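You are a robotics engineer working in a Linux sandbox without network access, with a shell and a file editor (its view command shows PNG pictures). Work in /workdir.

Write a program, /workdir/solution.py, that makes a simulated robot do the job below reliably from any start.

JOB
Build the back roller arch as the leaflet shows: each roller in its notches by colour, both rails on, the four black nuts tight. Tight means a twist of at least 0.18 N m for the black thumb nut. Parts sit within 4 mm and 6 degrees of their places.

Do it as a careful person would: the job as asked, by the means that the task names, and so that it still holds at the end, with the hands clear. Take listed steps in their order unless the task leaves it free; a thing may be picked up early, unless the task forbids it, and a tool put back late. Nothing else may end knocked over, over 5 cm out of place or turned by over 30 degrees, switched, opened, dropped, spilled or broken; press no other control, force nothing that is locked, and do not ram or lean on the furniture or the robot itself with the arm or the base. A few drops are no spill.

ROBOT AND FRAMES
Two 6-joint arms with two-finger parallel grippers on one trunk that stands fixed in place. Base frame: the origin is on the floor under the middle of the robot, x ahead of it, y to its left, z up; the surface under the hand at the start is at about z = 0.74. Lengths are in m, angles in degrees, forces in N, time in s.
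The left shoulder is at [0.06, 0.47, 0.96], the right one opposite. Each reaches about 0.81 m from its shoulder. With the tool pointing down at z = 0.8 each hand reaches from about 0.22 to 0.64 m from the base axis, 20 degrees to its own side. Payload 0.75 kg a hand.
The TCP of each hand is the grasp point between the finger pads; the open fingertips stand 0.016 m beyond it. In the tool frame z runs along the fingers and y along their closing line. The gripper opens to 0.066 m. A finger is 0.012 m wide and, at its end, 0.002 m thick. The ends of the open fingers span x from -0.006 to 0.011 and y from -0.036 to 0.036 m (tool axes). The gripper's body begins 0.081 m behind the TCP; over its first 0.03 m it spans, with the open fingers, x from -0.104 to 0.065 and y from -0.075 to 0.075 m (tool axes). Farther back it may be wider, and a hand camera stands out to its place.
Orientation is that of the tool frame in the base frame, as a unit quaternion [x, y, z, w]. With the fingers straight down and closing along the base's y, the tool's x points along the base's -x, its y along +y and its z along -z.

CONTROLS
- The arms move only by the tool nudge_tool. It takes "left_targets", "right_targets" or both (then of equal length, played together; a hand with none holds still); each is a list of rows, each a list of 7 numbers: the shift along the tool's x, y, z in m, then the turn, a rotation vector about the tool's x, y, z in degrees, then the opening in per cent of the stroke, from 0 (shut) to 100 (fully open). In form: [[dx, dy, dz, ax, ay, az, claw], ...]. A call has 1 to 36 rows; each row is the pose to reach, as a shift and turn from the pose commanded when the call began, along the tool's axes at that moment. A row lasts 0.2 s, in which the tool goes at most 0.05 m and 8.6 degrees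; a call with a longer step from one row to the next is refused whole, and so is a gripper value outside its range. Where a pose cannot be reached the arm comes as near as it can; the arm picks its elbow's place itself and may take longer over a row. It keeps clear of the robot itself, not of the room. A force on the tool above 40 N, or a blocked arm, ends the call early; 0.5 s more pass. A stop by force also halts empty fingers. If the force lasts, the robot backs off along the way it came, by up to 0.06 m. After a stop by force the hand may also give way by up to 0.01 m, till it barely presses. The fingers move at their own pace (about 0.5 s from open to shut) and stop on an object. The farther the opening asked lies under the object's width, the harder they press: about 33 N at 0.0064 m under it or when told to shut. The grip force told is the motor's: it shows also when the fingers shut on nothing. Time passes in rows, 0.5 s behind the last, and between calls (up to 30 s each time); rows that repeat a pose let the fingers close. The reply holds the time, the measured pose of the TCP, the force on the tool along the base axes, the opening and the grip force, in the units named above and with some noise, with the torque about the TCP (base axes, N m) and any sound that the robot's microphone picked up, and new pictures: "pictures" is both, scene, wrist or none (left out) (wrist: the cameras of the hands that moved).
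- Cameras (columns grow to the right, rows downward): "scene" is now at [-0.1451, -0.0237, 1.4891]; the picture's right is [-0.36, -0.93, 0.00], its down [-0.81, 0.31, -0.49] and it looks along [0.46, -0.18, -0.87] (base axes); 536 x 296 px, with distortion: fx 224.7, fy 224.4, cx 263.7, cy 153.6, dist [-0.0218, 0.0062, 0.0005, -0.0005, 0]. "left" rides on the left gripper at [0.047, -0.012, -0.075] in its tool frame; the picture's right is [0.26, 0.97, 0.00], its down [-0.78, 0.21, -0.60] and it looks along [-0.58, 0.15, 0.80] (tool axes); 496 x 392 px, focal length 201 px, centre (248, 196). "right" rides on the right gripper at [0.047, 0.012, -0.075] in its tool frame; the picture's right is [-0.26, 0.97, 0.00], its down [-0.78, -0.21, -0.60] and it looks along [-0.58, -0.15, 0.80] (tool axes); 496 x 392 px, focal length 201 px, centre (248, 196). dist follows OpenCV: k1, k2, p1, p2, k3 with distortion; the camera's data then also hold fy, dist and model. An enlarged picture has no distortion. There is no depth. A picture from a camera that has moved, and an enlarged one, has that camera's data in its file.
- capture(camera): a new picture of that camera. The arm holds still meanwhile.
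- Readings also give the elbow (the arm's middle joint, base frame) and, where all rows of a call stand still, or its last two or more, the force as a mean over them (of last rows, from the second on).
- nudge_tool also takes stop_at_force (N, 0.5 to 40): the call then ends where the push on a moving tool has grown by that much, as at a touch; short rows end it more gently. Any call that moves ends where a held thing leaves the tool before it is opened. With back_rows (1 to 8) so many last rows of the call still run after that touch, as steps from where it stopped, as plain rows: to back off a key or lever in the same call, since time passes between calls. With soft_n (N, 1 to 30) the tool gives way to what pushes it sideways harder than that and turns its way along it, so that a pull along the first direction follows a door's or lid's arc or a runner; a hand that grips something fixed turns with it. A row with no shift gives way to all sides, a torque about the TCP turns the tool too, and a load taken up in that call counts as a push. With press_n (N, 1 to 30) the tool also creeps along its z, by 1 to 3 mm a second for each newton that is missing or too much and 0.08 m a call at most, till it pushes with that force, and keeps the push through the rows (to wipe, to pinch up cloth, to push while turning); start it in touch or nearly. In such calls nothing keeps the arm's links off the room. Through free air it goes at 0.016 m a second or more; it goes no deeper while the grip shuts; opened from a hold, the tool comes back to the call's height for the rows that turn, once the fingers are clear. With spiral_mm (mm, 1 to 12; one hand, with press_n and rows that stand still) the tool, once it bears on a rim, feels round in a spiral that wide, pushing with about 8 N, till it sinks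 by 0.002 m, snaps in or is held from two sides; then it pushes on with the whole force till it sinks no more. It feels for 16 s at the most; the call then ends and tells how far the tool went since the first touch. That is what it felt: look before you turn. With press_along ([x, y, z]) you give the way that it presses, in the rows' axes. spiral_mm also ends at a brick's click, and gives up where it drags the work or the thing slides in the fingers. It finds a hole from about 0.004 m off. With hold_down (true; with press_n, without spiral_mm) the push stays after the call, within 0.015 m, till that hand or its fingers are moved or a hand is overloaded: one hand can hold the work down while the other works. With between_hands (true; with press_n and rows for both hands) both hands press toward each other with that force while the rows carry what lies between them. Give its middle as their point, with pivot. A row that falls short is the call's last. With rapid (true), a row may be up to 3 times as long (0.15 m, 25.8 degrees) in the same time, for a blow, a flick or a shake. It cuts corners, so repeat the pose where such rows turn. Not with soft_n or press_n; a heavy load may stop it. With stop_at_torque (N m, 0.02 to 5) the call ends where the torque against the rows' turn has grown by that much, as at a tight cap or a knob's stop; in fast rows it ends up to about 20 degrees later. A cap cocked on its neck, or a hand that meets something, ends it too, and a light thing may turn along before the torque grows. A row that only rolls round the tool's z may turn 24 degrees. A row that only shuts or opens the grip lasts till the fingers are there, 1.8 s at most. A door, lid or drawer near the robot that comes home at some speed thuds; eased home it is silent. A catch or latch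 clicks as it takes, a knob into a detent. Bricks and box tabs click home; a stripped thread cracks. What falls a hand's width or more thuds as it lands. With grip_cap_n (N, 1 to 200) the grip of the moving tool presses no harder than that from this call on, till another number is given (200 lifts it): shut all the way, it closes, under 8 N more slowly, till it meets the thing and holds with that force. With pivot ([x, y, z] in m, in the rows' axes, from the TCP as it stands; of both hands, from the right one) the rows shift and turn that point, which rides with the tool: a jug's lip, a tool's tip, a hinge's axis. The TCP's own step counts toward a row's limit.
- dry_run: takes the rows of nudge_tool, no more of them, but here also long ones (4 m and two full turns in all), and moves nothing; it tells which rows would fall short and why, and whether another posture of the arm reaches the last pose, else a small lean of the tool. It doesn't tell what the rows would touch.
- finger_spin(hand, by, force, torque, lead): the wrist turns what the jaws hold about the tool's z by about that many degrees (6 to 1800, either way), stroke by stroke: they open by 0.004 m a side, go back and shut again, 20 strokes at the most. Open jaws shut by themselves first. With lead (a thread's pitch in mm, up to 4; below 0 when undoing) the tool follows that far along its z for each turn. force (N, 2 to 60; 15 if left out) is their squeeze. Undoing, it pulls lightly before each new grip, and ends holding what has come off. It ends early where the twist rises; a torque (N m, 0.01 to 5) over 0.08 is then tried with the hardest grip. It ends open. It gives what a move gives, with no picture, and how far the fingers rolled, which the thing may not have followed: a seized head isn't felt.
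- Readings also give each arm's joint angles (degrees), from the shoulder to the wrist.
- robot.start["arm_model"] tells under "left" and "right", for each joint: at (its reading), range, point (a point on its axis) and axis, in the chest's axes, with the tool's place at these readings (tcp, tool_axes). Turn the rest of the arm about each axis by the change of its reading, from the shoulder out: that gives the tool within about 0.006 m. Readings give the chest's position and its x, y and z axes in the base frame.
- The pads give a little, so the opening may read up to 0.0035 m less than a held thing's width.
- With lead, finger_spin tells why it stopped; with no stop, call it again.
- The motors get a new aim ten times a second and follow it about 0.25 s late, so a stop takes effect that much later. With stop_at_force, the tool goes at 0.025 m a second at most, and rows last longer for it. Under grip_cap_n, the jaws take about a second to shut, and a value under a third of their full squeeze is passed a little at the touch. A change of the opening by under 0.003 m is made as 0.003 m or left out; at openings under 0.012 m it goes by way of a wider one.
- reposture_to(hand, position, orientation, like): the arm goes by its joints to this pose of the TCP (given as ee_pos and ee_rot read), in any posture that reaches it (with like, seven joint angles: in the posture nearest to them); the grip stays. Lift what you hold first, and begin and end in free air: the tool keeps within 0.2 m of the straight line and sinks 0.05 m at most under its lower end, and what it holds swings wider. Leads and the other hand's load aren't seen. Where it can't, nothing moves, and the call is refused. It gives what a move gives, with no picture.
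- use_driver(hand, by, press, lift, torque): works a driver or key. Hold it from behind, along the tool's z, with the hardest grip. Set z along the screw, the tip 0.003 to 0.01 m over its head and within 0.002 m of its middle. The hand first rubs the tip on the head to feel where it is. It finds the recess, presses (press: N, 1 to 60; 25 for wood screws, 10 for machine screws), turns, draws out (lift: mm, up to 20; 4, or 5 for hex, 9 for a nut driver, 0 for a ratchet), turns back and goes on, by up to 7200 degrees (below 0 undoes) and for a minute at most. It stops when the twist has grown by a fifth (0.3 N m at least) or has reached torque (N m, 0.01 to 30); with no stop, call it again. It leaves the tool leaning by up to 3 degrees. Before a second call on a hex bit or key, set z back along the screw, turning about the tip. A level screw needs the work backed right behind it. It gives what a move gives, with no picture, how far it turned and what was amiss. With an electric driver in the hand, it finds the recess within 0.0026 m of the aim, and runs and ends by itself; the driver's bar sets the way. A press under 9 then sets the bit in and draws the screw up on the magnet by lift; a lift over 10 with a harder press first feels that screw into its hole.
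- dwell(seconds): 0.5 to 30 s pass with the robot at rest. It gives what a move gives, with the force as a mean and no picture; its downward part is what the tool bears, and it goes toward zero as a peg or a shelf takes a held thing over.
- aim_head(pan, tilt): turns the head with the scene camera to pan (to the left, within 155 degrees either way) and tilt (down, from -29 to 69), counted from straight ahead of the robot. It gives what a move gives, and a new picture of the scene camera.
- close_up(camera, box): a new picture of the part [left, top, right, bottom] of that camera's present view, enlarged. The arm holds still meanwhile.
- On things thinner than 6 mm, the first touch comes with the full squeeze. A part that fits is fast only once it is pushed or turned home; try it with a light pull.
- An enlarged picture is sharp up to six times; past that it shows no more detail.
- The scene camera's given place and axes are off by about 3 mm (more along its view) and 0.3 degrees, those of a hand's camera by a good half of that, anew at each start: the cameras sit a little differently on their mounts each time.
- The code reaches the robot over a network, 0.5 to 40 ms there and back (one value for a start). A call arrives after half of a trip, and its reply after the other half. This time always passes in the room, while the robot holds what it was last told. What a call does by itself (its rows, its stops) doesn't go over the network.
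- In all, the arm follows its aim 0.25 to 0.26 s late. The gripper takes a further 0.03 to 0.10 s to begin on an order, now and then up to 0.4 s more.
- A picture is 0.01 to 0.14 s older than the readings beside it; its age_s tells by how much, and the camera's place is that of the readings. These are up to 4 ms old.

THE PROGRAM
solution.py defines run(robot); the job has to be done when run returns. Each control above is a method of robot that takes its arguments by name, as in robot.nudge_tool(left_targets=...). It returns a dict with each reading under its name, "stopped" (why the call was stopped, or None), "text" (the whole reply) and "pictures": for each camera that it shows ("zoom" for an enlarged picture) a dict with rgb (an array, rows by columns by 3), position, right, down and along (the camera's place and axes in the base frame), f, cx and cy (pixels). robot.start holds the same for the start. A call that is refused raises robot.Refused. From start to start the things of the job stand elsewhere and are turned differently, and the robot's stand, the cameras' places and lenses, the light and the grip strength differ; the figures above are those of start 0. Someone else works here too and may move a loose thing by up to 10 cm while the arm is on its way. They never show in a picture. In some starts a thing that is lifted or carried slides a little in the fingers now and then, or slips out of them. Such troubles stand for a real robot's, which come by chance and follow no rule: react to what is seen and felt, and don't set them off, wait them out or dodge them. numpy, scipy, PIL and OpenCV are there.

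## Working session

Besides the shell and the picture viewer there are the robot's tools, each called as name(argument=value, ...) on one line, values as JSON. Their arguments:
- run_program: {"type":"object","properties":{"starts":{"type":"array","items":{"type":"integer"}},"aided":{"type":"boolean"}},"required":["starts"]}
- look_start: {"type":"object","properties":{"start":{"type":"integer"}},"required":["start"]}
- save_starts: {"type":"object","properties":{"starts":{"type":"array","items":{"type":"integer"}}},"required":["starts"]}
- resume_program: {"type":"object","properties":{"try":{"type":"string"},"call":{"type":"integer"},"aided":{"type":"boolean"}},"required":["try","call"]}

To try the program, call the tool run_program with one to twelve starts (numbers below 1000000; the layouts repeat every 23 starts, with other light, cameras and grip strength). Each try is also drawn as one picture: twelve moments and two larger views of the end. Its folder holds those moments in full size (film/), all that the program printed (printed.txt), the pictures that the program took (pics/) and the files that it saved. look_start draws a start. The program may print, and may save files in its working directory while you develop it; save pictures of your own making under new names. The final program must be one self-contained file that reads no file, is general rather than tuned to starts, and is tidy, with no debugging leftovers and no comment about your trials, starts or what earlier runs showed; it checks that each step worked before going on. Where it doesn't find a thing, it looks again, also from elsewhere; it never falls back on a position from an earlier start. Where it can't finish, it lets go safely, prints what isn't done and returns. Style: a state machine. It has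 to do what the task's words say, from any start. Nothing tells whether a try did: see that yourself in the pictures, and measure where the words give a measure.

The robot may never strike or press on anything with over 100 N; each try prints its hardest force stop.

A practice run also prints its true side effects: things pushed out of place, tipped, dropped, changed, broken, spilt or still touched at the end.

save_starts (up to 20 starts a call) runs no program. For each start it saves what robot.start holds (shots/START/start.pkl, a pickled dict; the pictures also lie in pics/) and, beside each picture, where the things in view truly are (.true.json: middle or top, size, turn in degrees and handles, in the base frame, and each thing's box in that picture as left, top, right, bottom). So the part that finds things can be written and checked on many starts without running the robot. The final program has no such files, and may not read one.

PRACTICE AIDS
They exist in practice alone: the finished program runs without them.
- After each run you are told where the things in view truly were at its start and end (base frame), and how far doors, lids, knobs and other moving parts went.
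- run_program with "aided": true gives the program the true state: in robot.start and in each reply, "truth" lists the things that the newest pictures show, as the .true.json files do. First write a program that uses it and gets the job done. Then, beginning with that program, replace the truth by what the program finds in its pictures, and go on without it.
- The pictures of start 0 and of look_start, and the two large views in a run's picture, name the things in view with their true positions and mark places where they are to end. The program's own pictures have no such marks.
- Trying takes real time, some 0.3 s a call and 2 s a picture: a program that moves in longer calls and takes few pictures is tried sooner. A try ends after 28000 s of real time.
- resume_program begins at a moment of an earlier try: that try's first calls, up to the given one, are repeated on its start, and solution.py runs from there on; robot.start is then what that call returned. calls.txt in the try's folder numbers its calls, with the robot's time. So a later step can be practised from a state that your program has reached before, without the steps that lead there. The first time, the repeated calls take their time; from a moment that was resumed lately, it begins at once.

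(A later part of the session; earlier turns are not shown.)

```bash
cd /workdir/dev; cat p5_arm.py p6_bench.py
```

```text
# ---------------------------------------------------------------- arms

OPEN = 0.066
PINCH = pose((0.003, 0, 0.011), (0, 0.8 * DEG, 0))  # amid the pads near their tips, in line with the wrist
CLEAR_Z = TABLE_Z + 0.135
PLAY = 0.05
STIFFNESS = np.array([1.0, 1.0, 1.0, 0.4, 0.4, 0.3]) / DEG
IN_PLANE = np.array([False, True, True, False, True, False])  # the joints that move the tool in the arm's own plane


def friction(side, q):
    """How far each aim must lead its joint to bear the weight, and how much more to move it either way."""
    lever = levers(side, q)
    load = np.array([0, lever[1] @ (0.55, 1.8, 0.35), lever[2] @ (0, 0.7, 0.7), 2.5 * lever[3, 2], lever[4, 2], 0])
    return -load * DEG, np.array([0.14, 0.19 + 0.54 * abs(load[1]), 0.38, 0.12, 0.15, 0.11]) * DEG


def eased(steps):
    """Shares of a way, with shorter steps at both ends."""
    count = int(np.ceil(steps)) + (2 if steps > 2 else 0) or 1
    sizes = np.minimum(np.minimum(np.arange(1, count + 1), np.arange(count, 0, -1)), 3)
    return np.cumsum(sizes) / sizes.sum()


def tool_pose(position, heading, pitch=0.0, roll=0.0):
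    """Pinches a point from above with the camera toward the heading; pitch and roll swing the tips ahead and left."""
    return pose(position, rot((0, 0, heading)) @ rot((roll, 0, 0)) @ rot((0, -pitch, 0)) @ DOWN) @ inv(PINCH)


class Arm:
    """One arm. Its pose is the true one, as far as the cameras have shown how it differs from the readings."""

    def __init__(self, bench, side):
        self.bench, self.belief, self.side = bench, bench.belief, side
        start, belief = bench.robot.start, bench.belief
        self.base = Body(belief, spread(1.5, 0.1), pose(shoulder(side)))
        self.mean = np.zeros(15)  # six joint offsets, six shares of play, three flexes under weight
        self.slot = belief.add(self, np.diag(np.r_[0.8, 0.8, 1, 3, 2, 3, [PLAY] * 6, [0.7] * 3] * DEG) ** 2)
        self.q = read_joints(side, start)
        self.read(start)
        mount = inv(forward(side, self.q)) @ camera_pose(start["pictures"][side])
        self.camera = Body(belief, spread(2, 0.25), mount, self)
        self.aim, self.aim_known = forward(side, self.q), False
        self.claw = OPEN

    # where it is

    def read(self, reply):
        q = read_joints(self.side, reply)
        kept = np.exp(-np.abs(q - self.q).sum() / (25 * DEG))
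        self.mean[6:12] *= kept
        play = slice(self.slot.start + 6, self.slot.start + 12)
        self.belief.fade(play, kept, np.eye(6) * (PLAY * DEG) ** 2 * (1 - kept ** 2))
        self.q, self.gap, self.torque = q, reply[self.side + "_finger_gap"], np.array(reply[self.side + "_torque"])

    def error_slopes(self, q):
        return np.hstack([np.eye(6), np.eye(6), np.diag(levers(self.side, q)[:, 2])[:, [1, 2, 4]]])

    def misplacement(self):
        return self.base.pose @ pose(-shoulder(self.side))

    def pose_at(self, q):
        return self.misplacement() @ forward(self.side, q + self.error_slopes(q) @ self.mean)

    @property
    def pose(self):
        return self.pose_at(self.q)

    def state(self):
        by_error = self.error_slopes(self.q)
        _, axes, places = chain(self.side, self.q + by_error @ self.mean)
        slopes = self.base.state()[1]
        slopes[:, self.slot] = np.vstack([np.cross(places, axes).T, axes.T]) @ by_error
        return self.pose, slopes

    def correct(self, step):
        self.mean += step

    def joints_for(self, tool):
        """The readings at which the tool truly has this pose, or None if it can't be reached."""
        true = inverse(self.side, inv(self.misplacement()) @ tool)
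        if true is None:
            return None
        q = true - self.error_slopes(true) @ self.mean
        q = true - self.error_slopes(q) @ self.mean
        return q if (q > JOINT_LOW).all() and (q < JOINT_HIGH).all() else None

    def strain(self, *tools):
        """How near the worst of these poses is to the end of the arm's reach: 0 if well within, inf if beyond."""
        joints = [self.joints_for(tool) for tool in tools]
        if any(q is None for q in joints):
            return np.inf
        room = np.minimum(joints - JOINT_LOW, JOINT_HIGH - joints).min(0) / DEG
        return np.square(np.maximum(0, 1 - room / (5, 5, 24, 12, 12, 12))).sum()

    def bearing(self, point):
        """The heading from the shoulder to a point."""
        x, y, _ = point - shoulder(self.side)
        return np.arctan2(y, x)

    def reach(self, tool):
        q = self.joints_for(tool)
        if q is None:
            raise Trouble("a pose is out of reach")
        return q

    # how it is driven

    def aim_for(self, q, way=0, press=0.0):
        """The aim that brings the joints to q, moving them the given ways, and presses down with the given force."""
        sag, band = friction(self.side, q)
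        load = sum(part.shape.WEIGHT for part in self.bench.parts if part.parent is self)
        lead = levers(self.side, q)[:, 2] * (press - load) / STIFFNESS
        return forward(self.side, q + sag + band * way + lead)

    def fix_aim(self):
        """Commands the present pose outright, since rows count from a command that isn't told."""
        aim = self.aim_for(self.q)
        try:
            self.bench.call("reposture_to", hand=self.side, position=aim[:3, 3].tolist(),
                            orientation=Rotation.from_matrix(aim[:3, :3]).as_quat().tolist(),
                            like=np.insert(self.q / DEG, 2, 0).tolist())
            self.aim, self.aim_known = aim, True
        except self.bench.robot.Refused as refusal:
            say('REFUSED', refusal)

    def send(self, aims, **options):
        """Plays these aims, putting in more rows where a step is too long."""
        if not self.aim_known:
            self.fix_aim()
        filled = [self.aim]
        for aim in aims:
            last = filled[-1]
            step = twist(inv(last) @ aim)
            count = int(max(np.linalg.norm(step[:3]) / 0.045, np.linalg.norm(step[3:]) / (8.3 * DEG))) + 1
            filled += [blend(last, aim, (k + 1) / count) for k in range(count)]
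        for first in range(1, len(filled), 36):
            back, self.aim = inv(self.aim), filled[first:first + 36][-1]
            rows = [[*np.round(twist(back @ aim) / [1, 1, 1, DEG, DEG, DEG], 7).tolist(), 100 * self.claw / OPEN]
                    for aim in filled[first:first + 36]]
            reply = self.bench.call("nudge_tool", pictures="none", **{self.side + "_targets": rows}, **options)
            self.aim_known &= "out of reach" not in reply["text"]
            if reply["stopped"]:
                self.aim, self.aim_known = forward(self.side, self.q), False
                raise Stopped(reply["stopped"])

    def follow(self, path, press=0.0, **options):
        """Takes the joints along a path, lets them come to rest and eases off."""
        ways = np.clip(np.diff([self.q] + list(path), axis=0) * len(path) / (0.04 * DEG), -1, 1)
        aims = [self.aim_for(q, way) for q, way in zip(path, ways)]
        self.send(aims + [self.aim_for(path[-1], way, press) for way in (ways[-1], ways[-1], 0)], **options)

    def straight(self, start, end, step):
        """Joint readings along a straight way of the tool."""
        way = twist(inv(start) @ end)
        length = max(np.linalg.norm(way[:3]), 0.25 * np.linalg.norm(way[3:]))
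        return [self.reach(blend(start, end, share)) for share in eased(length / step)]

    def swing(self, start, end, step=0.035):
        """A straight way in the joints, in which the tool goes about one step a row."""
        turn = np.abs(end - start)
        length = max(apart(forward(self.side, end), forward(self.side, start)), 0.55 * turn[:3].max(), 0.2 * turn.sum())
        return [start + (end - start) * share for share in eased(length / step)]

    def go(self, target, step=0.01, **how):
        self.follow(self.straight(self.pose, target, step), **how)

    def go_by(self, stops, step):
        legs = [leg for leg in zip([self.pose] + stops, stops) if np.abs(leg[0] - leg[1]).max() > 0.002]
        self.follow([q for leg in legs for q in self.straight(*leg, step)] or [self.q])

    def above(self, tool, z=CLEAR_Z):
        """The pose over this one at that height or more, drawn in if the arm is too short."""
        high = raised(tool, max(0, z - tool[2, 3]))
        inward = unit((shoulder(self.side) - high[:3, 3]) * (1, 1, 0))
        for drawn_in in np.arange(0, 0.08, 0.005):
            if self.strain(shifted(high, drawn_in * inward)) < 0.6:
                return shifted(high, drawn_in * inward)
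        return high

    def travel(self, target, step=0.035):
        """Goes up, across and down to the target."""
        out, over = self.above(self.pose), self.above(target)
        path = self.straight(self.pose, out, 0.02) if apart(self.pose, out) > 0.002 else [self.q]
        path += self.swing(path[-1], self.reach(over), step)
        self.follow(path + (self.straight(over, target, 0.02) if apart(over, target) > 0.002 else []))

    def settle(self, target, within, tries=4):
        """Corrects till the tool is within so many m of the target sideways (three times that in height)."""
        goal = self.reach(target)
        tool, axes, places = chain(self.side, goal)
        slopes = np.cross(axes, (tool @ PINCH)[:3, 3] - places) * (1, 1, 0.33)
        for _ in range(tries):
            miss = goal - self.q
            if np.linalg.norm(miss @ slopes) < within:
                break
            off = [np.linalg.norm(miss * group @ slopes) > 0.5 * within for group in (IN_PLANE, ~IN_PLANE)]
            ways = np.sign(miss) * np.where(IN_PLANE, *off)
            self.send([self.aim_for(np.where(ways, goal, self.q), k * ways) for k in (-1, -1, 1, 1, 1, 0)])
        else:
            self.aim_known = np.linalg.norm((goal - self.q) @ slopes) < 3 * MM

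    def set_claw(self, opening, rows=2, **options):
        self.claw = float(np.clip(opening, 0, OPEN))
        if not self.aim_known:
            self.fix_aim()
        self.send([self.aim] * rows, **options)


# ---------------------------------------------------------------- the bench: parts, seats and cameras

SURE, GONE = 0.5, 0.45
ON_TABLE = {FRAME: spread((4, 4, 0.3), (0.15, 0.1, 2)), RAIL: spread((4, 4, 0.4), (1, 0.1, 2)),
            ROLLER: spread((4, 4, 2.5), (2, 0.3, 6)), NUT: spread((4, 4, 0.3), (0.5, 0.5, 1))}
STILL = spread((0.2, 0.2, 0), (0, 0, 0.05))
NUDGED = {FRAME: spread((4, 4, 0), (0, 0, 1.5)), RAIL: spread((6, 6, 0), (0, 0, 2)),
          ROLLER: spread((5, 5, 2), (2, 0, 6)), NUT: spread((6, 6, 0), 0)}
IN_SEAT = {RAIL: spread((0.5, 0.5, 0.2), (0.4, 0.05, 0.15)), ROLLER: spread((0.6, 1.2, 0.7), (0.3, 0.1, 0.5)),
           NUT: spread((0.2, 0.2, 0.4), 0.3)}
LEAFLET = ("black", "teal", "beige")  # the pairs of rollers, from the top of the arch outward


class Part(Body):
    def __init__(self, belief, name, shape, colour):
        super().__init__(belief, ON_TABLE[shape])
        self.name, self.shape, self.colour = name, shape, colour
        self.found, self.awkward, self.home = False, False, None

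    @property
    def loose(self):
        return self.found and self.parent is None


class Seat:
    """A place in the frame for one part. The frame's x points to the robot's left and its y toward the robot."""

    def __init__(self, name, shape, colour, place, cost=0.0):
        self.name, self.shape, self.colour, self.place, self.cost = name, shape, colour, place, cost
        self.part, self.tried, self.done = None, False, False


def stages():
    """The seats, grouped in the leaflet's order."""
    def at(*place):
        return pose(np.array(place) * MM)

    rollers = [[Seat(f"{side} {colour} roller", ROLLER, colour, at(k * u, 0, floor + ROLLER.AXLE))
                for side, k in SIDES.items()] for colour, (u, floor) in zip(LEAFLET, FRAME.NOTCHES)]
    walls = {"far": -FRAME.STUD[1], "near": FRAME.STUD[1]}
    rails = [Seat(f"{wall} rail", RAIL, "brown", at(0, v, FRAME.FLAT), 8 * (v > 0)) for wall, v in walls.items()]
    nuts = [Seat(f"{wall} {side} nut", NUT, "black", at(k * FRAME.STUD[0], v, FRAME.FLAT + RAIL.THICK))
            for wall, v in walls.items() for side, k in SIDES.items()]
    return rollers + [rails, nuts]


class Bench:
    """Keeps track of the arms and the parts."""

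    def __init__(self, robot):
        self.robot, self.belief = robot, Belief()
        self.arms = {side: Arm(self, side) for side in SIDES}
        self.head = Body(self.belief, spread(0.01, 0.001))
        self.scene_camera = Body(self.belief, spread((3, 3, 5), 0.3), parent=self.head)
        self.frame = Part(self.belief, "frame", FRAME, "wood")
        self.rollers = [Part(self.belief, colour + " roller", ROLLER, colour) for colour in 2 * LEAFLET[::-1]]
        self.rails = [Part(self.belief, "rail", RAIL, "brown") for _ in range(2)]
        self.nuts = [Part(self.belief, "nut", NUT, "black") for _ in range(4)]
        self.parts = [self.frame] + self.rollers + self.rails + self.nuts
        self.stages = stages()
        self.seats = sum(self.stages, [])

    def call(self, control, **arguments):
        reply = getattr(self.robot, control)(**arguments)
        if "left_ee_pos" in reply:
            for arm in self.arms.values():
                arm.read(reply)
        return reply

    def other(self, arm):
        return self.arms["left" if arm.side == "right" else "right"]

    def spares(self, seat):
        """The loose parts that suit a seat."""
        return [part for part in self.parts if part.loose and (part.shape, part.colour) == (seat.shape, seat.colour)]

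    def intrusion(self, points, *ignored):
        """How deep the deepest of these points lies in a known part."""
        return max((part.shape.depths(apply(inv(part.pose), points)).max() for part in self.parts
                    if part.found and part not in ignored), default=-1)

    def clearance(self, points, *ignored):
        """How near these points come to the table or to a known part."""
        return min(points[:, 2].min() - TABLE_Z, -self.intrusion(points, *ignored))

    def clash(self, tool, opening, *ignored):
        """A cost for how far a hand at this pose would run into things."""
        depths = (1 * MM - self.clearance(apply(tool, fingers(opening).probes), *ignored),
                  14 * MM - self.clearance(apply(tool, GRIPPER_BODY)))
        return 0.5 * np.maximum(depths, 0).sum() / MM

    def astray(self, part):
        """Whether a loose part lies tilted or on the frame."""
        spots = np.abs(apply(inv(self.frame.pose) @ part.pose, part.shape.spots))[:, :2]
        return tilt_of(part.pose) > 12 * DEG or (spots < (FRAME.LENGTH * MM, FRAME.OUTER * MM)).all(1).any()

    # pictures

    def aim_head(self, pan, tilt=47.0):
        self.overview = self.call("aim_head", pan=float(pan), tilt=float(tilt))["pictures"]["scene"]
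        self.head.mean = camera_pose(self.overview)

    def close_up(self, name, camera, picture, point, zoom):
        """An enlarged picture round a point, given a whole picture of that camera."""
        seen = apply(inv(camera.pose), point)
        size = np.array(picture["rgb"].shape[1::-1])
        half = size / 2 / zoom
        middle = np.clip(seen[:2] / seen[2] * picture["f"] + (picture["cx"], picture["cy"]), half, size - half)
        return self.call("close_up", camera=name, box=np.r_[middle - half, middle + half].tolist())["pictures"]["zoom"]

    def scene_view(self, point, zoom):
        return View(self.close_up("scene", self.scene_camera, self.overview, point, zoom), self.scene_camera)

    def hand_view(self, arm, point=None, zoom=3):
        """A view from a hand: whole, or enlarged round a point."""
        if point is None:
            picture = self.call("capture", camera=arm.side)["pictures"][arm.side]
        else:
            picture = self.close_up(arm.side, arm.camera, self.robot.start["pictures"][arm.side], point, zoom)
        return View(picture, arm.camera, Hand(arm.gap))

    # fitting

    def fit(self, view, part):
        others = [(other.shape, other.pose) for other in self.parts if other.found and other is not part]
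        others += [(Hand(arm.gap, whole=True), arm.pose) for arm in self.arms.values() if arm.camera is not view.camera]
        return Fit(view, part.shape, part.colour, *self.belief.expect(view.camera, part),
                   [(shape, inv(place) @ part.pose) for shape, place in others])

    def observe(self, view, part):
        """Learns a part's pose from a view if it fits there. Gives the fit."""
        fit = self.fit(view, part)
        if fit.quality > SURE:
            self.belief.learn(view.camera, part, fit.pose, fit.cov)
        return fit

    def track(self, views, part, *shifts):
        """Follows a part, with all that is seated in it, taking a larger shift only if it fits clearly better.

        Gives how well it fits, or nan if it is out of sight.
        """
        group = [part] + [other for other in self.parts if other.parent is part and other.found]
        sights = list(itertools.product(views, group))
        before, tried = self.belief.snapshot(), []
        for rank, shift in enumerate(shifts):
            self.belief.restore(before)
            part.loosen(shift)
            fits = [self.observe(*sight) for sight in sights]
            counts = [min(fit.count, 120) for fit in fits]
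            if sum(counts) > 25:
                quality = np.average([fit.quality for fit in fits], weights=counts)
                tried.append((quality - 0.04 * rank, quality, self.belief.snapshot()))
                sights = [sights[k] for k in np.argsort(counts)[::-1] if counts[k]]
        _, quality, after = max(tried, key=lambda trial: trial[0], default=(0, np.nan, before))
        self.belief.restore(after if quality > SURE else before)
        return quality

    def look(self, *arms):
        """Takes views from these hands and follows the frame in them."""
        views = [self.hand_view(arm) for arm in arms]
        self.follow_frame(views)
        return views

    def follow_frame(self, views):
        for seat in self.seats:
            if seat.done:
                seat.part.put(self.frame.pose @ seat.place, IN_SEAT[seat.shape], self.frame)
        return self.track(views, self.frame, STILL, NUDGED[FRAME])

    # finding

    def search(self, view):
        """Looks through a view for the parts whose places aren't known."""
        for kind in dict.fromkeys((part.shape, part.colour) for part in self.parts if not part.found):
            missing = [part for part in self.parts if (part.shape, part.colour) == kind and not part.found]
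            for seat in self.seats:
                if missing and (seat.shape, seat.colour) == kind and self.find_seated(view, seat, missing[0]):
                    missing.pop(0)
            finds = []
            for place in hunt(view, *kind, 4 + 3 * len(missing)) if missing else []:
                missing[0].put(place, ON_TABLE[kind[0]])
                fit = self.fit(view, missing[0])
                if fit.quality > 0.56 and fit.count > 40:
                    finds.append((fit.quality, view.camera.pose @ fit.pose))
            for _, place in sorted(finds, key=lambda find: -find[0]):
                if missing and self.vacant(kind[0], place):
                    missing[0].put(place, ON_TABLE[kind[0]])
                    missing[0].found = self.observe(view, missing[0]).quality > SURE
                    if missing[0].found and missing[0].home is None:
                        missing[0].home = missing[0].pose
                    missing = [part for part in missing if not part.found]

    def find_seated(self, view, seat, part):
        """Whether a part that was lost at a seat is in it after all."""
        if seat.part or not seat.tried or not self.frame.found:
            return False
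        doubt = spread((0, 0, 3), 0) if seat.shape is NUT else 0
        part.put(self.frame.pose @ seat.place, IN_SEAT[seat.shape] + doubt, self.frame)
        fit = self.fit(view, part)
        if fit.quality > 0.6 and fit.count > 40:
            self.observe(view, part)
            seat.part, seat.done, part.found = part, seat.shape is not NUT, True
        return part.found

    def vacant(self, shape, place):
        """Whether a part could be there without running through a known one."""
        spots = apply(place, shape.spots)
        return not any((part.shape.depths(apply(inv(part.pose), spots)) > 0).mean() > 0.15
                       for part in self.parts if part.found)

    def review(self, view):
        """Confirms the loose parts in a view, forgets those that are gone and looks for the missing ones."""
        if self.frame.found and self.follow_frame([view]) < GONE:
            self.frame.found = False
        for part in self.parts[1:]:
            if part.loose and self.track([view], part, STILL, NUDGED[part.shape]) < GONE:
                part.found = False
        self.search(view)

    def park(self, arm):
        home = tool_pose((0.24, 0.44 * SIDES[arm.side], 1.05), -0.2 * SIDES[arm.side])
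        if apart(arm.pose, home) > 0.05:
            arm.travel(home)

    def look_from_head(self):
        for arm in self.arms.values():
            self.park(arm)
        self.aim_head(0)
        self.review(self.scene_view((0.52, -0.03, TABLE_Z), 2.2))
        middle = self.frame.pose[1, 3] if self.frame.found else 0
        for side in SIDES.values():
            self.review(self.scene_view((0.52, middle + 0.16 * side, TABLE_Z), 3.3))

    def look_from_above(self, x, y):
        """Looks down at a spot on the table with the nearer hand."""
        arm = self.arms["left" if y > 0 else "right"]
        self.park(self.other(arm))
        spot = np.array([x, y, TABLE_Z + 0.17])
        poses = [tool_pose(spot, arm.bearing(spot), pitch * DEG) for pitch in (25, 35, 45)]
        arm.claw = OPEN
        arm.travel(min(poses, key=arm.strain))
        self.review(self.hand_view(arm))
```

```bash
cd /workdir/dev; sed -n 1,330p p7_skills.py
```

```text
# ---------------------------------------------------------------- handling

PITCHES = np.arange(0, 41, 5) * DEG
HALF_TURN = pose(turn=(0, 0, np.pi))
SPINS = [pose(turn=(0, 0, turn)) for turn in np.arange(0, 360, 15) * DEG]

# The tool's pose in a part's axes, a cost, the part's width there, and the openings to come and to leave with.
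Grip = namedtuple("Grip", "tool cost width opening release")
# An arm and a grip, with the tool's poses in the axes of the part as it lies and of the seat.
Way = namedtuple("Way", "cost arm grip part taking seat placing")


def cheapest(options, what):
    """The option whose first item, its cost, is the least."""
    best = min(options, key=lambda option: option[0], default=[np.inf])
    if not np.isfinite(best[0]):
        raise Trouble(f"no way to reach the {what}")
    return best


def effort(arm, *tools):
    """What it costs an arm to work at these poses."""
    return 4 * arm.strain(*tools, *(raised(tool, 0.05) for tool in tools))


def aligned(tool, held, place, axis):
    """The pose next to this one at which the held part has its origin and one axis as the place has them."""
    has, wanted = (tool @ held.mean)[:3, axis], place[:3, axis]
    tool = pose(turn=np.cross(has, wanted) * np.sign(has @ wanted)) @ tool
    return shifted(tool, place[:3, 3] - (tool @ held.mean)[:3, 3])


class Skill:
    """What the steps share: choosing a way, picking a part up, following it in the fingers and letting it go."""
    GRIPS, GUISES = [], []  # the guises are the turns after which the part looks the same
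    DEAREST = 25

    def __init__(self, bench):
        self.bench, self.frame = bench, bench.frame
        self.arm = self.grip = self.part = self.seat = self.taken_at = None

    @property
    def place(self):
        return self.frame.pose @ self.seat.place

    def handling(self, arm, grip, place, opening, *ignored):
        """The cost of the easiest way to hold a part at this place, and the tool's pose in the place's axes."""
        options = []
        for guise in self.GUISES:
            tool = place @ guise @ grip.tool
            lean, aside = np.pi - tilt_of(tool), wrap(yaw_of(tool @ pose(turn=DOWN)) - arm.bearing(place[:3, 3]))
            if lean < 60 * DEG:
                options.append((effort(arm, tool) + 1.5 * lean + 0.3 * aside ** 2, guise @ grip.tool))
        best = np.inf, None
        for cost, tool in sorted(options, key=lambda option: option[0]):
            if cost < best[0]:
                best = min(best, (cost + self.bench.clash(place @ tool, opening, *ignored), tool), key=lambda way: way[0])
        return best

    def placing(self, arm, grip, seat):
        return self.handling(arm, grip, self.frame.pose @ seat.place, grip.release)

    def ways(self, parts, seats):
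        for arm, grip in itertools.product(self.bench.arms.values(), self.GRIPS):
            takings = [self.handling(arm, grip, part.pose, grip.opening, part) for part in parts]
            if np.isfinite([taking[0] for taking in takings]).any():
                placings = [self.placing(arm, grip, seat) for seat in seats]
                for (part, taking), (seat, placing) in itertools.product(zip(parts, takings), zip(seats, placings)):
                    cost = grip.cost + seat.cost + taking[0] + placing[0] + 4 * apart(part.pose, self.frame.pose @ seat.place)
                    yield Way(cost, arm, grip, part, taking[1], seat, placing[1])

    def plan(self, parts, seats):
        """Pairs the parts with the seats and gives the way for the easiest pair."""
        best = {}
        for way in sorted(self.ways(parts, seats), key=lambda way: way.cost):
            if way.cost < self.DEAREST:
                best.setdefault((parts.index(way.part), seats.index(way.seat)), way)
        costs = np.full((len(parts), len(seats)), 100.0)
        for pair, way in best.items():
            costs[pair] = way.cost
        paired = [best[pair] for pair in zip(*linear_sum_assignment(costs)) if pair in best]
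        for part in parts:
            part.awkward = not paired
        way = cheapest(paired, seats[0].name)
        self.arm, self.grip, self.part, self.seat = way.arm, way.grip, way.part, way.seat
        return way

    def sight(self):
        """Makes sure that the part still lies where the hand is heading."""
        views = self.bench.look(self.arm)
        if not self.bench.track(views, self.part, STILL, NUDGED[self.part.shape]) > SURE:
            self.part.found = False
            raise Trouble(f"the {self.part.name} is not where it was")

    def grasp(self, taking):
        """Shuts the fingers on the part with the tool at this pose in the part's axes."""
        arm, part = self.arm, self.part
        self.bench.park(self.bench.other(arm))
        arm.claw, near = self.grip.opening, backed(taking, 0.035)
        arm.travel(raised(part.pose @ near, 0.05))
        self.sight()
        arm.go(part.pose @ near)
        self.sight()
        arm.settle(part.pose @ near, 1 * MM)
        arm.go(part.pose @ taking)
        self.sight()
        arm.settle(part.pose @ taking, 1.5 * MM, 3)
        arm.set_claw(0, 4)
        self.check_grip()

    def pick(self, taking):
        arm, part = self.arm, self.part
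        self.grasp(taking)
        self.taken_at, pads = arm.pose, arm.pose @ PINCH
        between = inv(pads) @ part.pose
        between[1, 3] -= (between @ taking @ PINCH)[1, 3]
        part.put(pads @ between, spread((2, 0.25, 2), (1.5, 3, 1.5), inv(between)), arm)

    def holds(self):
        least, most = self.grip.width
        return least < self.arm.gap < most

    def check_grip(self):
        if not self.holds():
            self.lose("is not between the fingers")

    def lose(self, how):
        self.part.put(self.part.pose, ON_TABLE[self.part.shape])
        self.part.found = False
        raise Trouble(f"the {self.part.name} {how}")

    def follow_held(self, views):
        """Follows the part as it may have slid between the pads."""
        self.check_grip()
        pads = inv(self.part.mean) @ PINCH
        slides = [spread((s, 0.05 * s, s), (0.3 * s, s, 0.3 * s), pads) for s in (0.2, 2.5, 8)]
        if self.bench.track(views, self.part, *slides) < SURE:
            raise Trouble(f"the {self.part.name} has swung round in the fingers")

    def watch(self):
        self.follow_held(self.bench.look(self.arm))

    def lift(self, height):
        self.arm.go(raised(self.arm.pose, height))
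        self.watch()

    def carry(self, *stops):
        """Takes the held part by these poses to the last one, no higher than the things on the way need."""
        arm, shape = self.arm, self.part.shape
        load = np.vstack([apply(self.part.mean, np.vstack([shape.corners, shape.spots])), fingers(OPEN / 2).probes[::7]])
        for z in np.arange(max(arm.pose[2, 3], stops[-1][2, 3]), CLEAR_Z + 0.05, 0.01).tolist() + [CLEAR_Z + 0.05]:
            way = [arm.above(tool, z) for tool in (arm.pose, *stops)]
            tools = [blend(a, b, share) for a, b in zip(way, way[1:]) for share in np.linspace(0, 1, 25)]
            if self.bench.clearance(np.vstack([apply(tool, load) for tool in tools]), self.part) > 0.014:
                break
        arm.go_by(way + [stops[-1]], 0.02)
        self.watch()

    def let_go(self):
        self.arm.go(self.arm.pose)
        self.arm.set_claw(self.grip.release, 3)
        self.taken_at = None
        self.frame.loosen(spread((0.6, 0.6, 0), (0, 0, 0.2)))

    def withdraw(self):
        back = backed(self.arm.pose, 0.03)
        self.arm.go_by([back, raised(back, 0.02)], 0.009)

    def leave_seated(self):
        self.part.put(self.place, IN_SEAT[self.part.shape], self.frame)
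        self.seat.part, self.seat.done = self.part, True

    def abandon(self):
        """Puts what is still in the hand back where it was taken."""
        back, self.taken_at = self.taken_at, None
        if back is not None and self.part.parent is self.arm and self.holds():
            self.arm.travel(raised(back, 0.03), 0.02)
            self.arm.go(back, 0.005)


class FrameShift(Skill):
    """Slides the empty frame by its near wall to where both arms reach its studs well."""

    def best_place(self):
        bench, now = self.bench, self.frame.pose
        rest = grid((-32, 0, 32), (-62, 62), [0]) * MM
        things = [(apply(part.pose, rest if part.shape is ROLLER else part.shape.spots),
                   0.007 if part.shape is ROLLER else 0.026) for part in bench.parts[1:] if part.found]
        points = np.concatenate([some[:, 0] + 1j * some[:, 1] for some, _ in things])
        margins = np.concatenate([np.full(len(some), margin) for some, margin in things])
        steps = grid(np.arange(-0.14, 0.001, 0.004), np.arange(-0.06, 0.061, 0.006), np.arange(-22, 23, 2) * DEG)

        def placed(share):
            moved = steps * share + (now[0, 3], now[1, 3], yaw_of(now))
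            return moved[:, :1] + 1j * moved[:, 1:2], np.exp(1j * moved[:, 2:])

        def clearance(middle, way):
            local = (points - middle) / way
            return np.hypot(np.maximum(np.abs(local.real) - FRAME.LENGTH * MM, 0),
                            np.maximum(np.abs(local.imag) - FRAME.OUTER * MM, 0))

        least = np.minimum(margins, clearance(*placed(0))[0] - 1e-6)
        free = np.all([(clearance(*placed(share)) >= least).all(1) for share in (0.25, 0.5, 0.75, 1)], axis=0)
        middle, way = placed(1)
        far_studs = middle + way * (np.array([1, -1]) * FRAME.STUD[0] - 1j * FRAME.STUD[1]) * MM
        reaches = np.abs(far_studs - [complex(*shoulder(side)[:2]) for side in SIDES])
        moves = np.linalg.norm(steps * (1, 1, 0.18), axis=1)
        costs = np.maximum(reaches, 0.57).max(1) + 0.3 * reaches.mean(1) + 0.1 * moves + 0.1 * np.abs(way.real[:, 0])
        best = np.argmin(np.where(free, costs, np.inf))
        if costs[best] < costs[np.argmin(moves)] - 0.008:
            return flat(middle[best, 0].real, middle[best, 0].imag, np.angle(way[best, 0]))
        return None

    def work(self):
        goal, self.part = self.best_place(), self.frame
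        if goal is None:
            return
        options = []
        for arm, u, pitch in itertools.product(self.bench.arms.values(), (0, 48, 96), PITCHES):
            point = np.array([u * SIDES[arm.side], FRAME.STUD[1], FRAME.FLAT + arc(u) - 8]) * MM
            tool = tool_pose(point, np.pi * (arm.side == "left"), pitch)
            options.append((effort(arm, self.frame.pose @ tool, goal @ tool) + 2 * pitch + u / 96, arm, tool))
        cost, self.arm, tool = cheapest(options, "frame")
        self.grip = Grip(tool, cost, (0.0127, 0.0187), 0.034, 0.024)
        self.pick(tool)
        try:
            self.arm.go(goal @ inv(self.frame.mean), 0.008)
            self.follow_held([self.bench.hand_view(self.arm)])
            self.arm.go(goal @ inv(self.frame.mean), 0.004)
            self.let_go()
        finally:
            now = self.frame.pose
            self.frame.put(flat(now[0, 3], now[1, 3], yaw_of(now)), ON_TABLE[FRAME])
        self.withdraw()
        self.sight()


class EndDraw(Skill):
    """Draws an end of the loaded frame nearer by its near stud, till the work at its far stud is within reach."""
    GRIPS = [Grip(tool_pose((0, 0, 0), 0, pitch), 0, (0.0015, 0.009), 0.02, 0.02) for pitch in PITCHES]
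    GUISES = SPINS
    STEP = 0.008

    def stud(self, arm, v):
        return pose(np.array([SIDES[arm.side] * FRAME.STUD[0], v * FRAME.STUD[1], FRAME.STUD_TOP - 6]) * MM)

    def distance(self, arm):
        return np.linalg.norm(((self.frame.pose @ self.stud(arm, -1))[:3, 3] - shoulder(arm.side))[:2])

    def too_far(self, arm, by=0.0):
        """Whether this arm's end lies too far off by that much, for its far nut or for the far rail."""
        place = shifted(self.frame.pose, (-by, 0, 0)) @ self.bench.stages[3][0].place
        efforts = [effort(some, place @ RailFit.end_for(some) @ RailFit.GRIPS[3].tool) for some in self.bench.arms.values()]
        nearer = self.distance(arm) < self.distance(self.bench.other(arm))
        return self.distance(arm) > 0.66 + by or nearer and min(efforts) > 0.1

    def has_room(self, arm):
        """Whether the end can come a step nearer while the empty rest gives way by 0.02 m at most."""
        stud = self.frame.pose @ self.stud(arm, 1)
        homes = sorted((part.home for part in self.bench.rollers), key=lambda home: apart(home, stud))
        return stud[0, 3] - self.STEP - np.median([home[0, 3] for home in homes[:3]]) > 0.04

    def wanted(self, arms):
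        """Those of the arms whose ends are to be drawn, the farthest last."""
        return sorted((arm for arm in arms if self.too_far(arm, 0.016) and self.has_room(arm)), key=self.distance)

    def work(self, arm):
        stud, self.arm, self.part = self.stud(arm, 1), arm, self.frame
        _, tool, self.grip = cheapest([(*self.handling(arm, grip, self.frame.pose @ stud, grip.opening), grip)
                                       for grip in self.GRIPS], "near stud")
        self.grasp(stud @ tool)
        start = arm.pose
        for way in np.arange(1, 8) * self.STEP:
            arm.go(shifted(start, way * self.frame.pose[:3, 1]), 0.003)
            self.frame.loosen(NUDGED[FRAME])
            self.sight()
            if not (self.too_far(arm) and self.has_room(arm)):
                break
        self.let_go()
        self.withdraw()


class RollerFit(Skill):
    """Carries a roller by its waist, or else by a ball, and lowers its axle into a pair of notches."""
    GRIPS = [Grip(backed(tool_pose((0, 0, 0), np.pi / 2, pitch), -0.004), abs(pitch - 5 * DEG), (0.018, 0.032),
                  0.040, 0.037) for pitch in PITCHES[:5]]
    GRIPS += [Grip(tool_pose((0, -ROLLER.BALL_AT * MM, 0), np.pi / 2, pitch), 4, (0.038, 0.046), 0.053, 0.048)
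              for pitch in PITCHES[1::2]]
    GUISES = [end @ pose(turn=(0, roll, 0)) for end in (pose(), HALF_TURN) for roll in np.arange(-42, 43, 7) * DEG]

    def over_seat(self, height):
        return raised(aligned(self.place @ self.way.placing, self.part, self.place, 1), height)

    def axle_misses(self):
        """How far the axle is from its seat in each notch (frame axes)."""
        now = inv(self.place) @ self.part.pose
        ends = np.outer((1, -1), (0, FRAME.STUD[1] * MM, 0))
        return apply(now, ends * np.sign(now[1, 1])) - ends

    def lower(self):
        """Gives whether the axle went down into both notches."""
        for _ in range(3):
            self.arm.go(self.over_seat(0.019), 0.008)
            self.arm.settle(self.over_seat(0.019), 1 * MM)
            self.watch()
            if np.abs(self.axle_misses()[:, :2]).max() < 1.8 * MM:
                break
        self.seat.tried = True
        self.arm.go(self.over_seat(0.001), 0.005)
        self.watch()
        return np.abs(self.axle_misses()).max() < 0.006

    def work(self, seats):
        self.way = self.plan(self.bench.spares(seats[0]), seats)
        self.pick(self.way.taking)
        self.lift(0.05)
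        self.carry(self.over_seat(0.045))
        if not any(self.lower() for _ in range(4)):
            raise Trouble(f"the {self.part.name} does not go into its notches")
        self.let_go()
        self.part.put(self.place, IN_SEAT[ROLLER])
        self.withdraw()
        views = self.bench.look(self.arm)
        self.part.put(self.place, IN_SEAT[ROLLER], self.frame)
        quality = self.bench.track(views, self.part, STILL, spread(7, (7, 0, 7)))
        if not quality > SURE or (np.abs(self.axle_misses()) > (0.0045, 0.0065, 0.009)).any():
            self.lose("is not in its notches")
        self.leave_seated()
```

```bash
cd /workdir/dev; sed -n 331,600p p7_skills.py; cat p7b_relay.py p8_job.py
```

```text
class RailFit(Skill):
    """Holds a rail near one end and threads it on two studs, far end first, while the other hand watches."""
    GRIPS = [Grip(tool_pose(np.array([146, 0, arc(146) + 5.5]) * MM, np.pi, pitch), 2 * abs(pitch - 25 * DEG),
                  (0.012, 0.018), 0.036, 0.022) for pitch in PITCHES[1:7]]
    GUISES = [pose(), HALF_TURN]
    STUD = (FRAME.STUD_TOP - FRAME.FLAT) * MM

    @staticmethod
    def end_for(arm):
        """The turn that points a seat's x toward the end that this arm holds."""
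        return HALF_TURN if arm.side == "right" else pose()

    def placing(self, arm, grip, seat):
        tool = self.end_for(arm) @ grip.tool
        return effort(arm, self.frame.pose @ seat.place @ tool), tool

    def lengthwise(self):
        return self.place @ self.end_for(self.arm)

    def over_seat(self, far, near):
        """The tool's pose with the rail's two holes so high above their seats."""
        slope = np.arcsin((far - near) / (2 * RAIL.HOLE * MM))
        return self.lengthwise() @ pose((0, 0, (far + near) / 2), (0, slope, 0)) @ inv(self.part.mean)

    def hole_misses(self):
        """How far the far and the near hole are from their seats."""
        holes = np.outer((-1, 1), (RAIL.HOLE * MM, 0, 0))
        return apply(inv(self.lengthwise()) @ self.part.pose, holes) - holes

    def far_stud(self):
        return apply(self.lengthwise(), (-RAIL.HOLE * MM, 0, self.STUD))

    def swing_round(self, target):
        """Turns the rail where it is clear of the leaflet, then carries it to the target."""
        start = self.arm.pose
        nearer = min((start, target), key=lambda tool: tool[0, 3])[:3, 3] - (0.015, 0, 0)
        self.carry(pose(nearer, start[:3, :3]), pose(nearer, target[:3, :3]), target)

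    def bring_watcher(self):
        self.watcher, options = self.bench.other(self.arm), []
        for aside, pitch in itertools.product(np.arange(-60, 61, 15) * DEG, PITCHES[5:]):
            tool = backed(tool_pose(self.far_stud(), yaw_of(self.lengthwise()) + aside, pitch), 0.085)
            options.append((effort(self.watcher, tool) + abs(aside) + 2 * abs(pitch - 30 * DEG), tool))
        self.watcher.claw = OPEN
        self.watcher.travel(cheapest(options, "far stud")[1])

    def watch_both(self, close=False):
        views = self.bench.look(self.arm, self.watcher)
        self.follow_held(views + ([self.bench.hand_view(self.watcher, self.far_stud())] if close else []))

    def line_up(self, hole, far, near):
        """Hovers till that hole is over its stud."""
        for _ in range(5):
            self.arm.go(self.over_seat(far, near), 0.004)
            self.watch_both(close=hole == 0)
            if np.linalg.norm(self.hole_misses()[hole, :2]) < 1 * MM:
                break

    def press_on(self, hole, far, near):
        """Lowers the rail and gives whether that hole went over its stud."""
        self.arm.go(self.over_seat(far, near), 0.004)
        self.watch_both()
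        miss = self.hole_misses()[hole]
        return miss[2] < self.STUD - 3 * MM and np.linalg.norm(miss[:2]) < 2.5 * MM

    def thread(self):
        """Gives whether both holes went over their studs."""
        self.arm.go(self.over_seat(0.029, 0.034), 0.005)
        self.watch_both()
        self.line_up(0, 0.024, 0.030)
        self.seat.tried = True
        if not self.press_on(0, 0.012, 0.026):
            return False
        for _ in range(3):
            self.line_up(1, 0.009, 0.024)
            if self.press_on(1, 0.006, 0.011):
                return self.press_on(0, 0.002, 0.003)
        return False

    def work(self, seats):
        way = self.plan(self.bench.spares(seats[0]), seats)
        self.part.put(self.part.pose @ way.taking @ inv(way.grip.tool), ON_TABLE[RAIL])
        self.pick(way.grip.tool)
        self.lift(0.03)
        self.swing_round(self.over_seat(0.05, 0.055))
        self.bring_watcher()
        self.watch_both(close=True)
        if not any(self.thread() for _ in range(5)):
            raise Trouble("the rail does not go over the studs")
        self.let_go()
        self.part.put(self.place, IN_SEAT[RAIL])
        self.withdraw()
        views = self.bench.look(self.arm, self.watcher)
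        self.part.put(self.place, IN_SEAT[RAIL], self.frame)
        if not self.bench.track(views, self.part, STILL) > SURE:
            self.lose("does not lie on its wall")
        self.leave_seated()


class NutFit(Skill):
    """Sets a nut on a stud, runs it down stroke by stroke and tightens it."""
    KNOB = np.array([0, 0, 0.010])
    GRIPS = [Grip(tool_pose((0, 0, 0.010), 0, pitch), 0, (0.0215, 0.0275), 0.042, 0.035) for pitch in PITCHES]
    GUISES = SPINS
    STUD = (FRAME.STUD_TOP - FRAME.FLAT - RAIL.THICK) * MM
    LEAD, TIGHT = 1 * MM, 0.28

    def knob_grip(self, place, heading, pitch):
        return tool_pose(apply(place, self.KNOB), heading, pitch)

    def headings(self, arm, place, pitch):
        """The range of headings through which an arm can turn a nut at this place, from the highest down."""
        middle = arm.bearing(place[:3, 3])

        def fine(turn):
            tool = self.knob_grip(place, middle + turn, pitch)
            return arm.strain(tool) < 0.33 and self.bench.clearance(apply(tool, GRIPPER_BODY)) > 5 * MM

        ends = [list(itertools.takewhile(fine, way * np.arange(0, 111, 5) * DEG)) for way in (1, -1)]
        return (middle + ends[0][-1], ends[0][-1] - ends[1][-1]) if ends[0] else (middle, 0)

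    def best_stroke(self, arm, place):
        """The pitch, first heading and span of the best stroke."""
        strokes = [(pitch, *self.headings(arm, place, pitch)) for pitch in PITCHES]
        return max(strokes, key=lambda stroke: min(stroke[2], 130 * DEG) - 2.5 * stroke[0] - 9 * (stroke[2] == 0))

    def placing(self, arm, grip, seat):
        place, pitch = self.frame.pose @ seat.place, PITCHES[[other is grip for other in self.GRIPS]][0]
        first, span = self.headings(arm, place, pitch)
        span = min(span, 120 * DEG)
        first = min(first, arm.bearing(place[:3, 3]) + span / 2)
        return 2 / span + pitch if span else np.inf, (inv(place) @ self.knob_grip(place, first, pitch), span)

    def over_stud(self, height):
        return raised(aligned(self.place @ self.first_grip, self.part, self.place, 2), self.STUD + height)

    def miss(self):
        return (inv(self.place) @ self.part.pose)[:3, 3]

    def lower(self):
        """Gives whether the nut went over the stud's end."""
        for _ in range(4):
            self.arm.go(self.over_stud(0.003), 0.004)
            self.arm.settle(self.over_stud(0.003), 0.5 * MM, 5)
            self.watch()
            if np.linalg.norm(self.miss()[:2]) < 0.9 * MM:
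                break
        self.seat.tried = True
        self.arm.go(self.over_stud(-0.006), 0.002)
        self.arm.go(self.arm.pose, press=3)
        self.watch()
        return self.miss()[2] < self.STUD - 3 * MM and np.linalg.norm(self.miss()[:2]) < 2 * MM

    def start(self, seats):
        way = self.plan(self.bench.spares(seats[0]), seats)
        self.first_grip, span = way.placing
        self.pick(way.taking)
        self.lift(0.03)
        self.follow_held([self.bench.hand_view(self.arm, apply(self.part.pose, self.KNOB))])
        self.carry(self.over_stud(0.02))
        self.arm.go(self.over_stud(0.009))
        self.watch()
        if not any(self.lower() for _ in range(5)):
            raise Trouble("the nut does not go onto the stud")
        grip, height = self.over_stud(self.miss()[2] - self.STUD), self.miss()[2]
        self.part.put(raised(self.place, height), spread((0.2, 0.2, 1), 0.3), self.frame)
        self.seat.part = self.part
        self.stroke(grip, span)
        self.let_go()

    def stroke(self, grip, span):
        """Turns the nut clockwise from this grip. Gives whether the twist rose on the way."""
        rate = (4 if span < 121 * DEG else 7.3) * DEG
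        path = [self.arm.reach(turned(grip, self.place[:3, 3], -span * share)) for share in eased(span / rate)]
        try:
            self.arm.follow(path, press=1, stop_at_torque=0.15)
        except Stopped as stop:
            if "torque" not in str(stop):
                raise
            return True
        finally:
            done = abs(wrap(yaw_of(self.arm.pose @ inv(grip)) + span / 2) - span / 2)
            self.part.mean = raised(self.part.mean, -min(self.LEAD * done / (2 * np.pi), max(self.miss()[2], 0)))
        return False

    def regrip(self, heading, pitch):
        """Brings the open fingers round the nut to a new heading and shuts them. Gives the tool's pose."""
        arm = self.arm
        grip = self.knob_grip(self.part.pose, heading, pitch)
        if apart(arm.pose, grip) < 0.03:
            middle = arm.bearing(self.place[:3, 3])
            now = middle + wrap(yaw_of(arm.pose @ pose(turn=DOWN)) - middle)
            lean = np.arccos(np.clip(-(arm.pose @ PINCH)[2, 2], -1, 1))
            shares = eased(np.hypot(heading - now, 2 * (pitch - lean)) / (7.5 * DEG))
            arm.follow([arm.reach(self.knob_grip(self.part.pose, now + (heading - now) * share,
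                                                 lean + (pitch - lean) * share)) for share in shares])
        else:
            self.bench.park(self.bench.other(arm))
            arm.claw = self.grip.release
            arm.travel(raised(grip, 0.03))
            self.bench.look(arm)
            arm.go(self.knob_grip(self.part.pose, heading, pitch))
        self.part.put(raised(self.place, self.miss()[2]), spread((0.2, 0.2, 0.5), 0.3), self.frame)
        self.bench.look(arm)
        grip = self.knob_grip(self.part.pose, heading, pitch)
        arm.settle(grip, 1 * MM, 4)
        arm.set_claw(0, 3)
        if not self.holds():
            self.seat.part = None
            self.lose("is not on its stud")
        return grip

    def twist(self):
        """The clockwise twist that the hand puts on the nut, by the torques about the upright and the tool's axis."""
        return (self.arm.torque[2] - self.arm.torque @ self.arm.pose[:3, 2]) / 2

    def tighten(self, grip, span):
        """Turns on in small steps. Gives whether the twist came to that of a tight nut."""
        seen = []
        for turn in np.arange(5 * DEG, min(span, 70 * DEG), 3.5 * DEG):
            self.arm.go(turned(grip, self.place[:3, 3], -turn), 0.03, press=1)
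            seen.append(self.twist())
            if len(seen) > 1 and np.mean(seen[-2:]) > self.TIGHT:
                break
        say('tighten', np.round(np.array(seen) * 100).astype(int))
        return max(np.convolve(seen, (0.5, 0.5))) > 0.8 * self.TIGHT

    def screw(self, seat):
        self.seat, self.part, self.grip = seat, seat.part, self.GRIPS[0]
        strokes = [(self.best_stroke(arm, self.place), arm) for arm in self.bench.arms.values()]
        (pitch, first, span), self.arm = max(strokes, key=lambda way: way[0][2] - way[0][0])
        say('stroke', self.arm.side, pitch / DEG, first / DEG, span / DEG)
        if span == 0:
            raise Trouble(f"no way to turn the {seat.name}")
        middle, resists, tight = self.arm.bearing(self.place[:3, 3]), False, False
        for _ in range(int(10 * 2 * np.pi / min(span, 120 * DEG))):
            used = min(span, (220 if self.miss()[2] > 1.6 * MM else 120) * DEG)
            grip = self.regrip(np.clip(middle + used / 2, first - span + used, first), pitch)
            if resists and self.miss()[2] < 1.5 * MM:
                tight, resists = self.tighten(grip, used), False
            else:
                resists = self.stroke(grip, used)
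                if resists: say('resists', self.miss() * 1000)
            self.let_go()
            if tight:
                self.leave_seated()
                self.arm.go(raised(self.arm.pose, 0.03))
                return
        raise Trouble(f"the {seat.name} does not come tight")

    def work(self, seats):
        self.seat = next((seat for seat in seats if seat.part), None)
        if not self.seat:
            self.start(seats)
        self.screw(self.seat)


class Relay(Skill):
    """Moves a part that lies badly to a free place, from where it can be taken as usual."""
    AXIS, DEAREST = None, 60

    def rests(self, part):
        """Poses in which the part may be let go, each with a cost."""
        return [(other.home, 0) for other in self.bench.parts if other.shape is part.shape]

    def spots(self, part):
        """The best few rests that are free, as seats."""
        goals = [self.frame.pose @ seat.place for seat in self.bench.seats
                 if (seat.shape, seat.colour) == (part.shape, part.colour) and not seat.part]
        return [Seat(part.name, part.shape, part.colour, inv(self.frame.pose) @ place,
                     cost + 20 * min(apart(place, goal) for goal in goals))
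                for place, cost in self.rests(part)
                if self.bench.intrusion(apply(place, part.shape.corners), part) < -5 * MM]

    def placing(self, arm, grip, seat):
        return self.handling(arm, grip, self.frame.pose @ seat.place, grip.release, *self.moved)

    def over_spot(self, height):
        return raised(aligned(self.place @ self.way.placing, self.part, self.place, self.AXIS), height)

    def set_down(self):
        self.carry(self.over_spot(0.03))
        self.arm.go(self.over_spot(0.008))
        self.watch()
        self.arm.go(self.over_spot(0), 0.003)
        self.let_go()
        self.part.put(self.place, ON_TABLE[self.part.shape] + NUDGED[self.part.shape])
        self.part.found = tilt_of(self.place) < 5 * DEG
        self.withdraw()

    def work(self, part):
        self.moved = [part]
        self.way = self.plan([part], self.spots(part))
        self.pick(self.way.taking)
        self.lift(0.035)
        self.set_down()


class RollerRelay(Relay):
    GRIPS = [Grip(backed(tool_pose((0, 0, 0), np.pi / 2, pitch), -0.004), abs(pitch), *RollerFit.GRIPS[0][2:])
             for pitch in np.arange(-20, 21, 10) * DEG]
    GRIPS += [Grip(tool_pose((0, k * ROLLER.BALL_AT * MM, 0), np.pi / 2, pitch), 2, *RollerFit.GRIPS[-1][2:])
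              for k in (1, -1) for pitch in np.arange(-30, 41, 10) * DEG]
    GUISES, AXIS = RollerFit.GUISES, 1


class RailRelay(Relay):
    GRIPS = [Grip(tool_pose(np.array([u, 0, arc(u) + 5.5]) * MM, np.pi, pitch), abs(u) / 146, *RailFit.GRIPS[0][2:])
             for u in (-146, -73, 0, 73, 146) for pitch in np.arange(-20, 41, 10) * DEG]
    GUISES, AXIS = RailFit.GUISES, 0


class NutRelay(Relay):
    """Also rights a nut, in two goes if it lies upside down: first on its rim, then on its foot."""
    GRIPS = NutFit.GRIPS + [Grip(backed(tool_pose((0, 0, 0.008), 0, pitch), 0.002), 1, *NutFit.GRIPS[0][2:])
                            for pitch in np.r_[-175:0:10, 45:180:10] * DEG]
    GUISES, AXIS = SPINS, 2

    def rests(self, part):
        """On the bare table where the rails lay."""
        points = sorted((apply(rail.home, (u, 0, 0)) for rail in self.bench.rails for u in np.arange(-0.12, 0.17, 0.04)),
                        key=lambda point: np.linalg.norm(point - part.pose[:3, 3]))[:8]
        turns = [(np.eye(3), 0)]
        if tilt_of(part.pose) > 60 * DEG:
            points = points[::2]
            turns += [(rot((0, 0, yaw)) @ rot((0, tilt * DEG, 0)), cost) for yaw in np.arange(0, 360, 45) * DEG
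                      for tilt, cost in ((25, 3), (90, 12), (100, 13))]
        places = [(pose(point, turn), cost) for point in points for turn, cost in turns]
        return [(raised(place, TABLE_Z - apply(place, NUT.corners)[:, 2].min()), cost) for place, cost in places]


# ---------------------------------------------------------------- the job

class Job:
    """A state machine: each state does its work and gives the next state."""
    FITS = {ROLLER: RollerFit, RAIL: RailFit, NUT: NutFit}
    RELAYS = {ROLLER: RollerRelay, RAIL: RailRelay, NUT: NutRelay}
    PATIENCE = 9  # troubles and detours since a seat was last filled

    def __init__(self, robot):
        self.robot, self.bench = robot, Bench(robot)
        self.skill, self.setbacks, self.most_done = None, 0, 0
        self.shifts, self.undrawn = 0, list(self.bench.arms.values())

    def run(self):
        state = self.survey
        while state:
            try:
                state = state()
            except (Trouble, self.robot.Refused) as trouble:
                print("Trouble:", trouble)
                self.setbacks += 1
                state = self.recover if self.setbacks < self.PATIENCE + 3 else self.report

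    def open_seats(self):
        """The unfinished seats of the first unfinished stage."""
        return next(filter(None, ([seat for seat in stage if not seat.done] for stage in self.bench.stages)), [])

    def lacking(self):
        """Whether something is still to be found for the next step."""
        seats = [seat for seat in self.open_seats() if not seat.part]
        return not self.bench.frame.found or bool(seats) and len(self.bench.spares(seats[0])) < len(seats)

    def strays(self):
        return [part for part in self.bench.parts[1:] if part.loose and (part.awkward or self.bench.astray(part))]

    def survey(self):
        self.bench.look_from_head()
        return self.search if self.lacking() else self.decide

    def search(self):
        middle = self.bench.frame.pose[1, 3] if self.bench.frame.found else 0
        for x, aside in ((0.45, 0.25), (0.6, 0.25), (0.5, 0.05), (0.45, -0.25), (0.6, -0.25), (0.5, -0.05)):
            self.bench.look_from_above(x, middle + aside)
            if not self.lacking():
                break
        if not self.bench.frame.found:
            raise Trouble("the frame is not to be seen")
        return self.decide

    def decide(self):
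        bench, seats = self.bench, self.open_seats()
        done = sum(seat.done for seat in bench.seats)
        if done > self.most_done:
            self.most_done, self.setbacks = done, 0
        if not seats or self.setbacks >= self.PATIENCE:
            return self.finish
        if self.strays():
            return self.relay
        if not done and self.shifts < 3 and FrameShift(bench).best_place() is not None:
            return self.shift_frame
        if seats[0].shape is RAIL:
            self.undrawn = EndDraw(bench).wanted(self.undrawn)
            if self.undrawn:
                return self.draw_end
        return self.assemble

    def relay(self):
        part = self.strays()[0]
        self.skill = self.RELAYS[part.shape](self.bench)
        self.skill.work(part)
        self.setbacks += 1
        return self.decide if part.found else self.survey

    def shift_frame(self):
        self.shifts += 1
        self.skill = FrameShift(self.bench)
        self.skill.work()
        return self.decide

    def draw_end(self):
        self.skill = EndDraw(self.bench)
        self.skill.work(self.undrawn.pop())
        return self.decide

    def assemble(self):
        seats = self.open_seats()
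        self.skill = self.FITS[seats[0].shape](self.bench)
        self.skill.work(seats)
        return self.survey if self.lacking() or seats[0].shape not in [seat.shape for seat in self.open_seats()] else self.decide

    def recover(self):
        if self.skill:
            self.skill.abandon()
        for arm in self.bench.arms.values():
            for part in self.bench.parts:
                if part.parent is arm:
                    part.put(part.pose, ON_TABLE[part.shape])
                    part.found = False
            if arm.claw == 0:
                arm.set_claw(arm.gap + 0.012)
                arm.go(backed(arm.pose, 0.02))
        return self.survey if self.setbacks < self.PATIENCE else self.finish

    def finish(self):
        for arm in self.bench.arms.values():
            self.bench.park(arm)
        return self.report

    def report(self):
        undone = [seat.name for seat in self.bench.seats if not seat.done]
        print("Not done: " + ", ".join(undone) if undone else "The arch is built.")


def run(robot):
    Job(robot).run()
```

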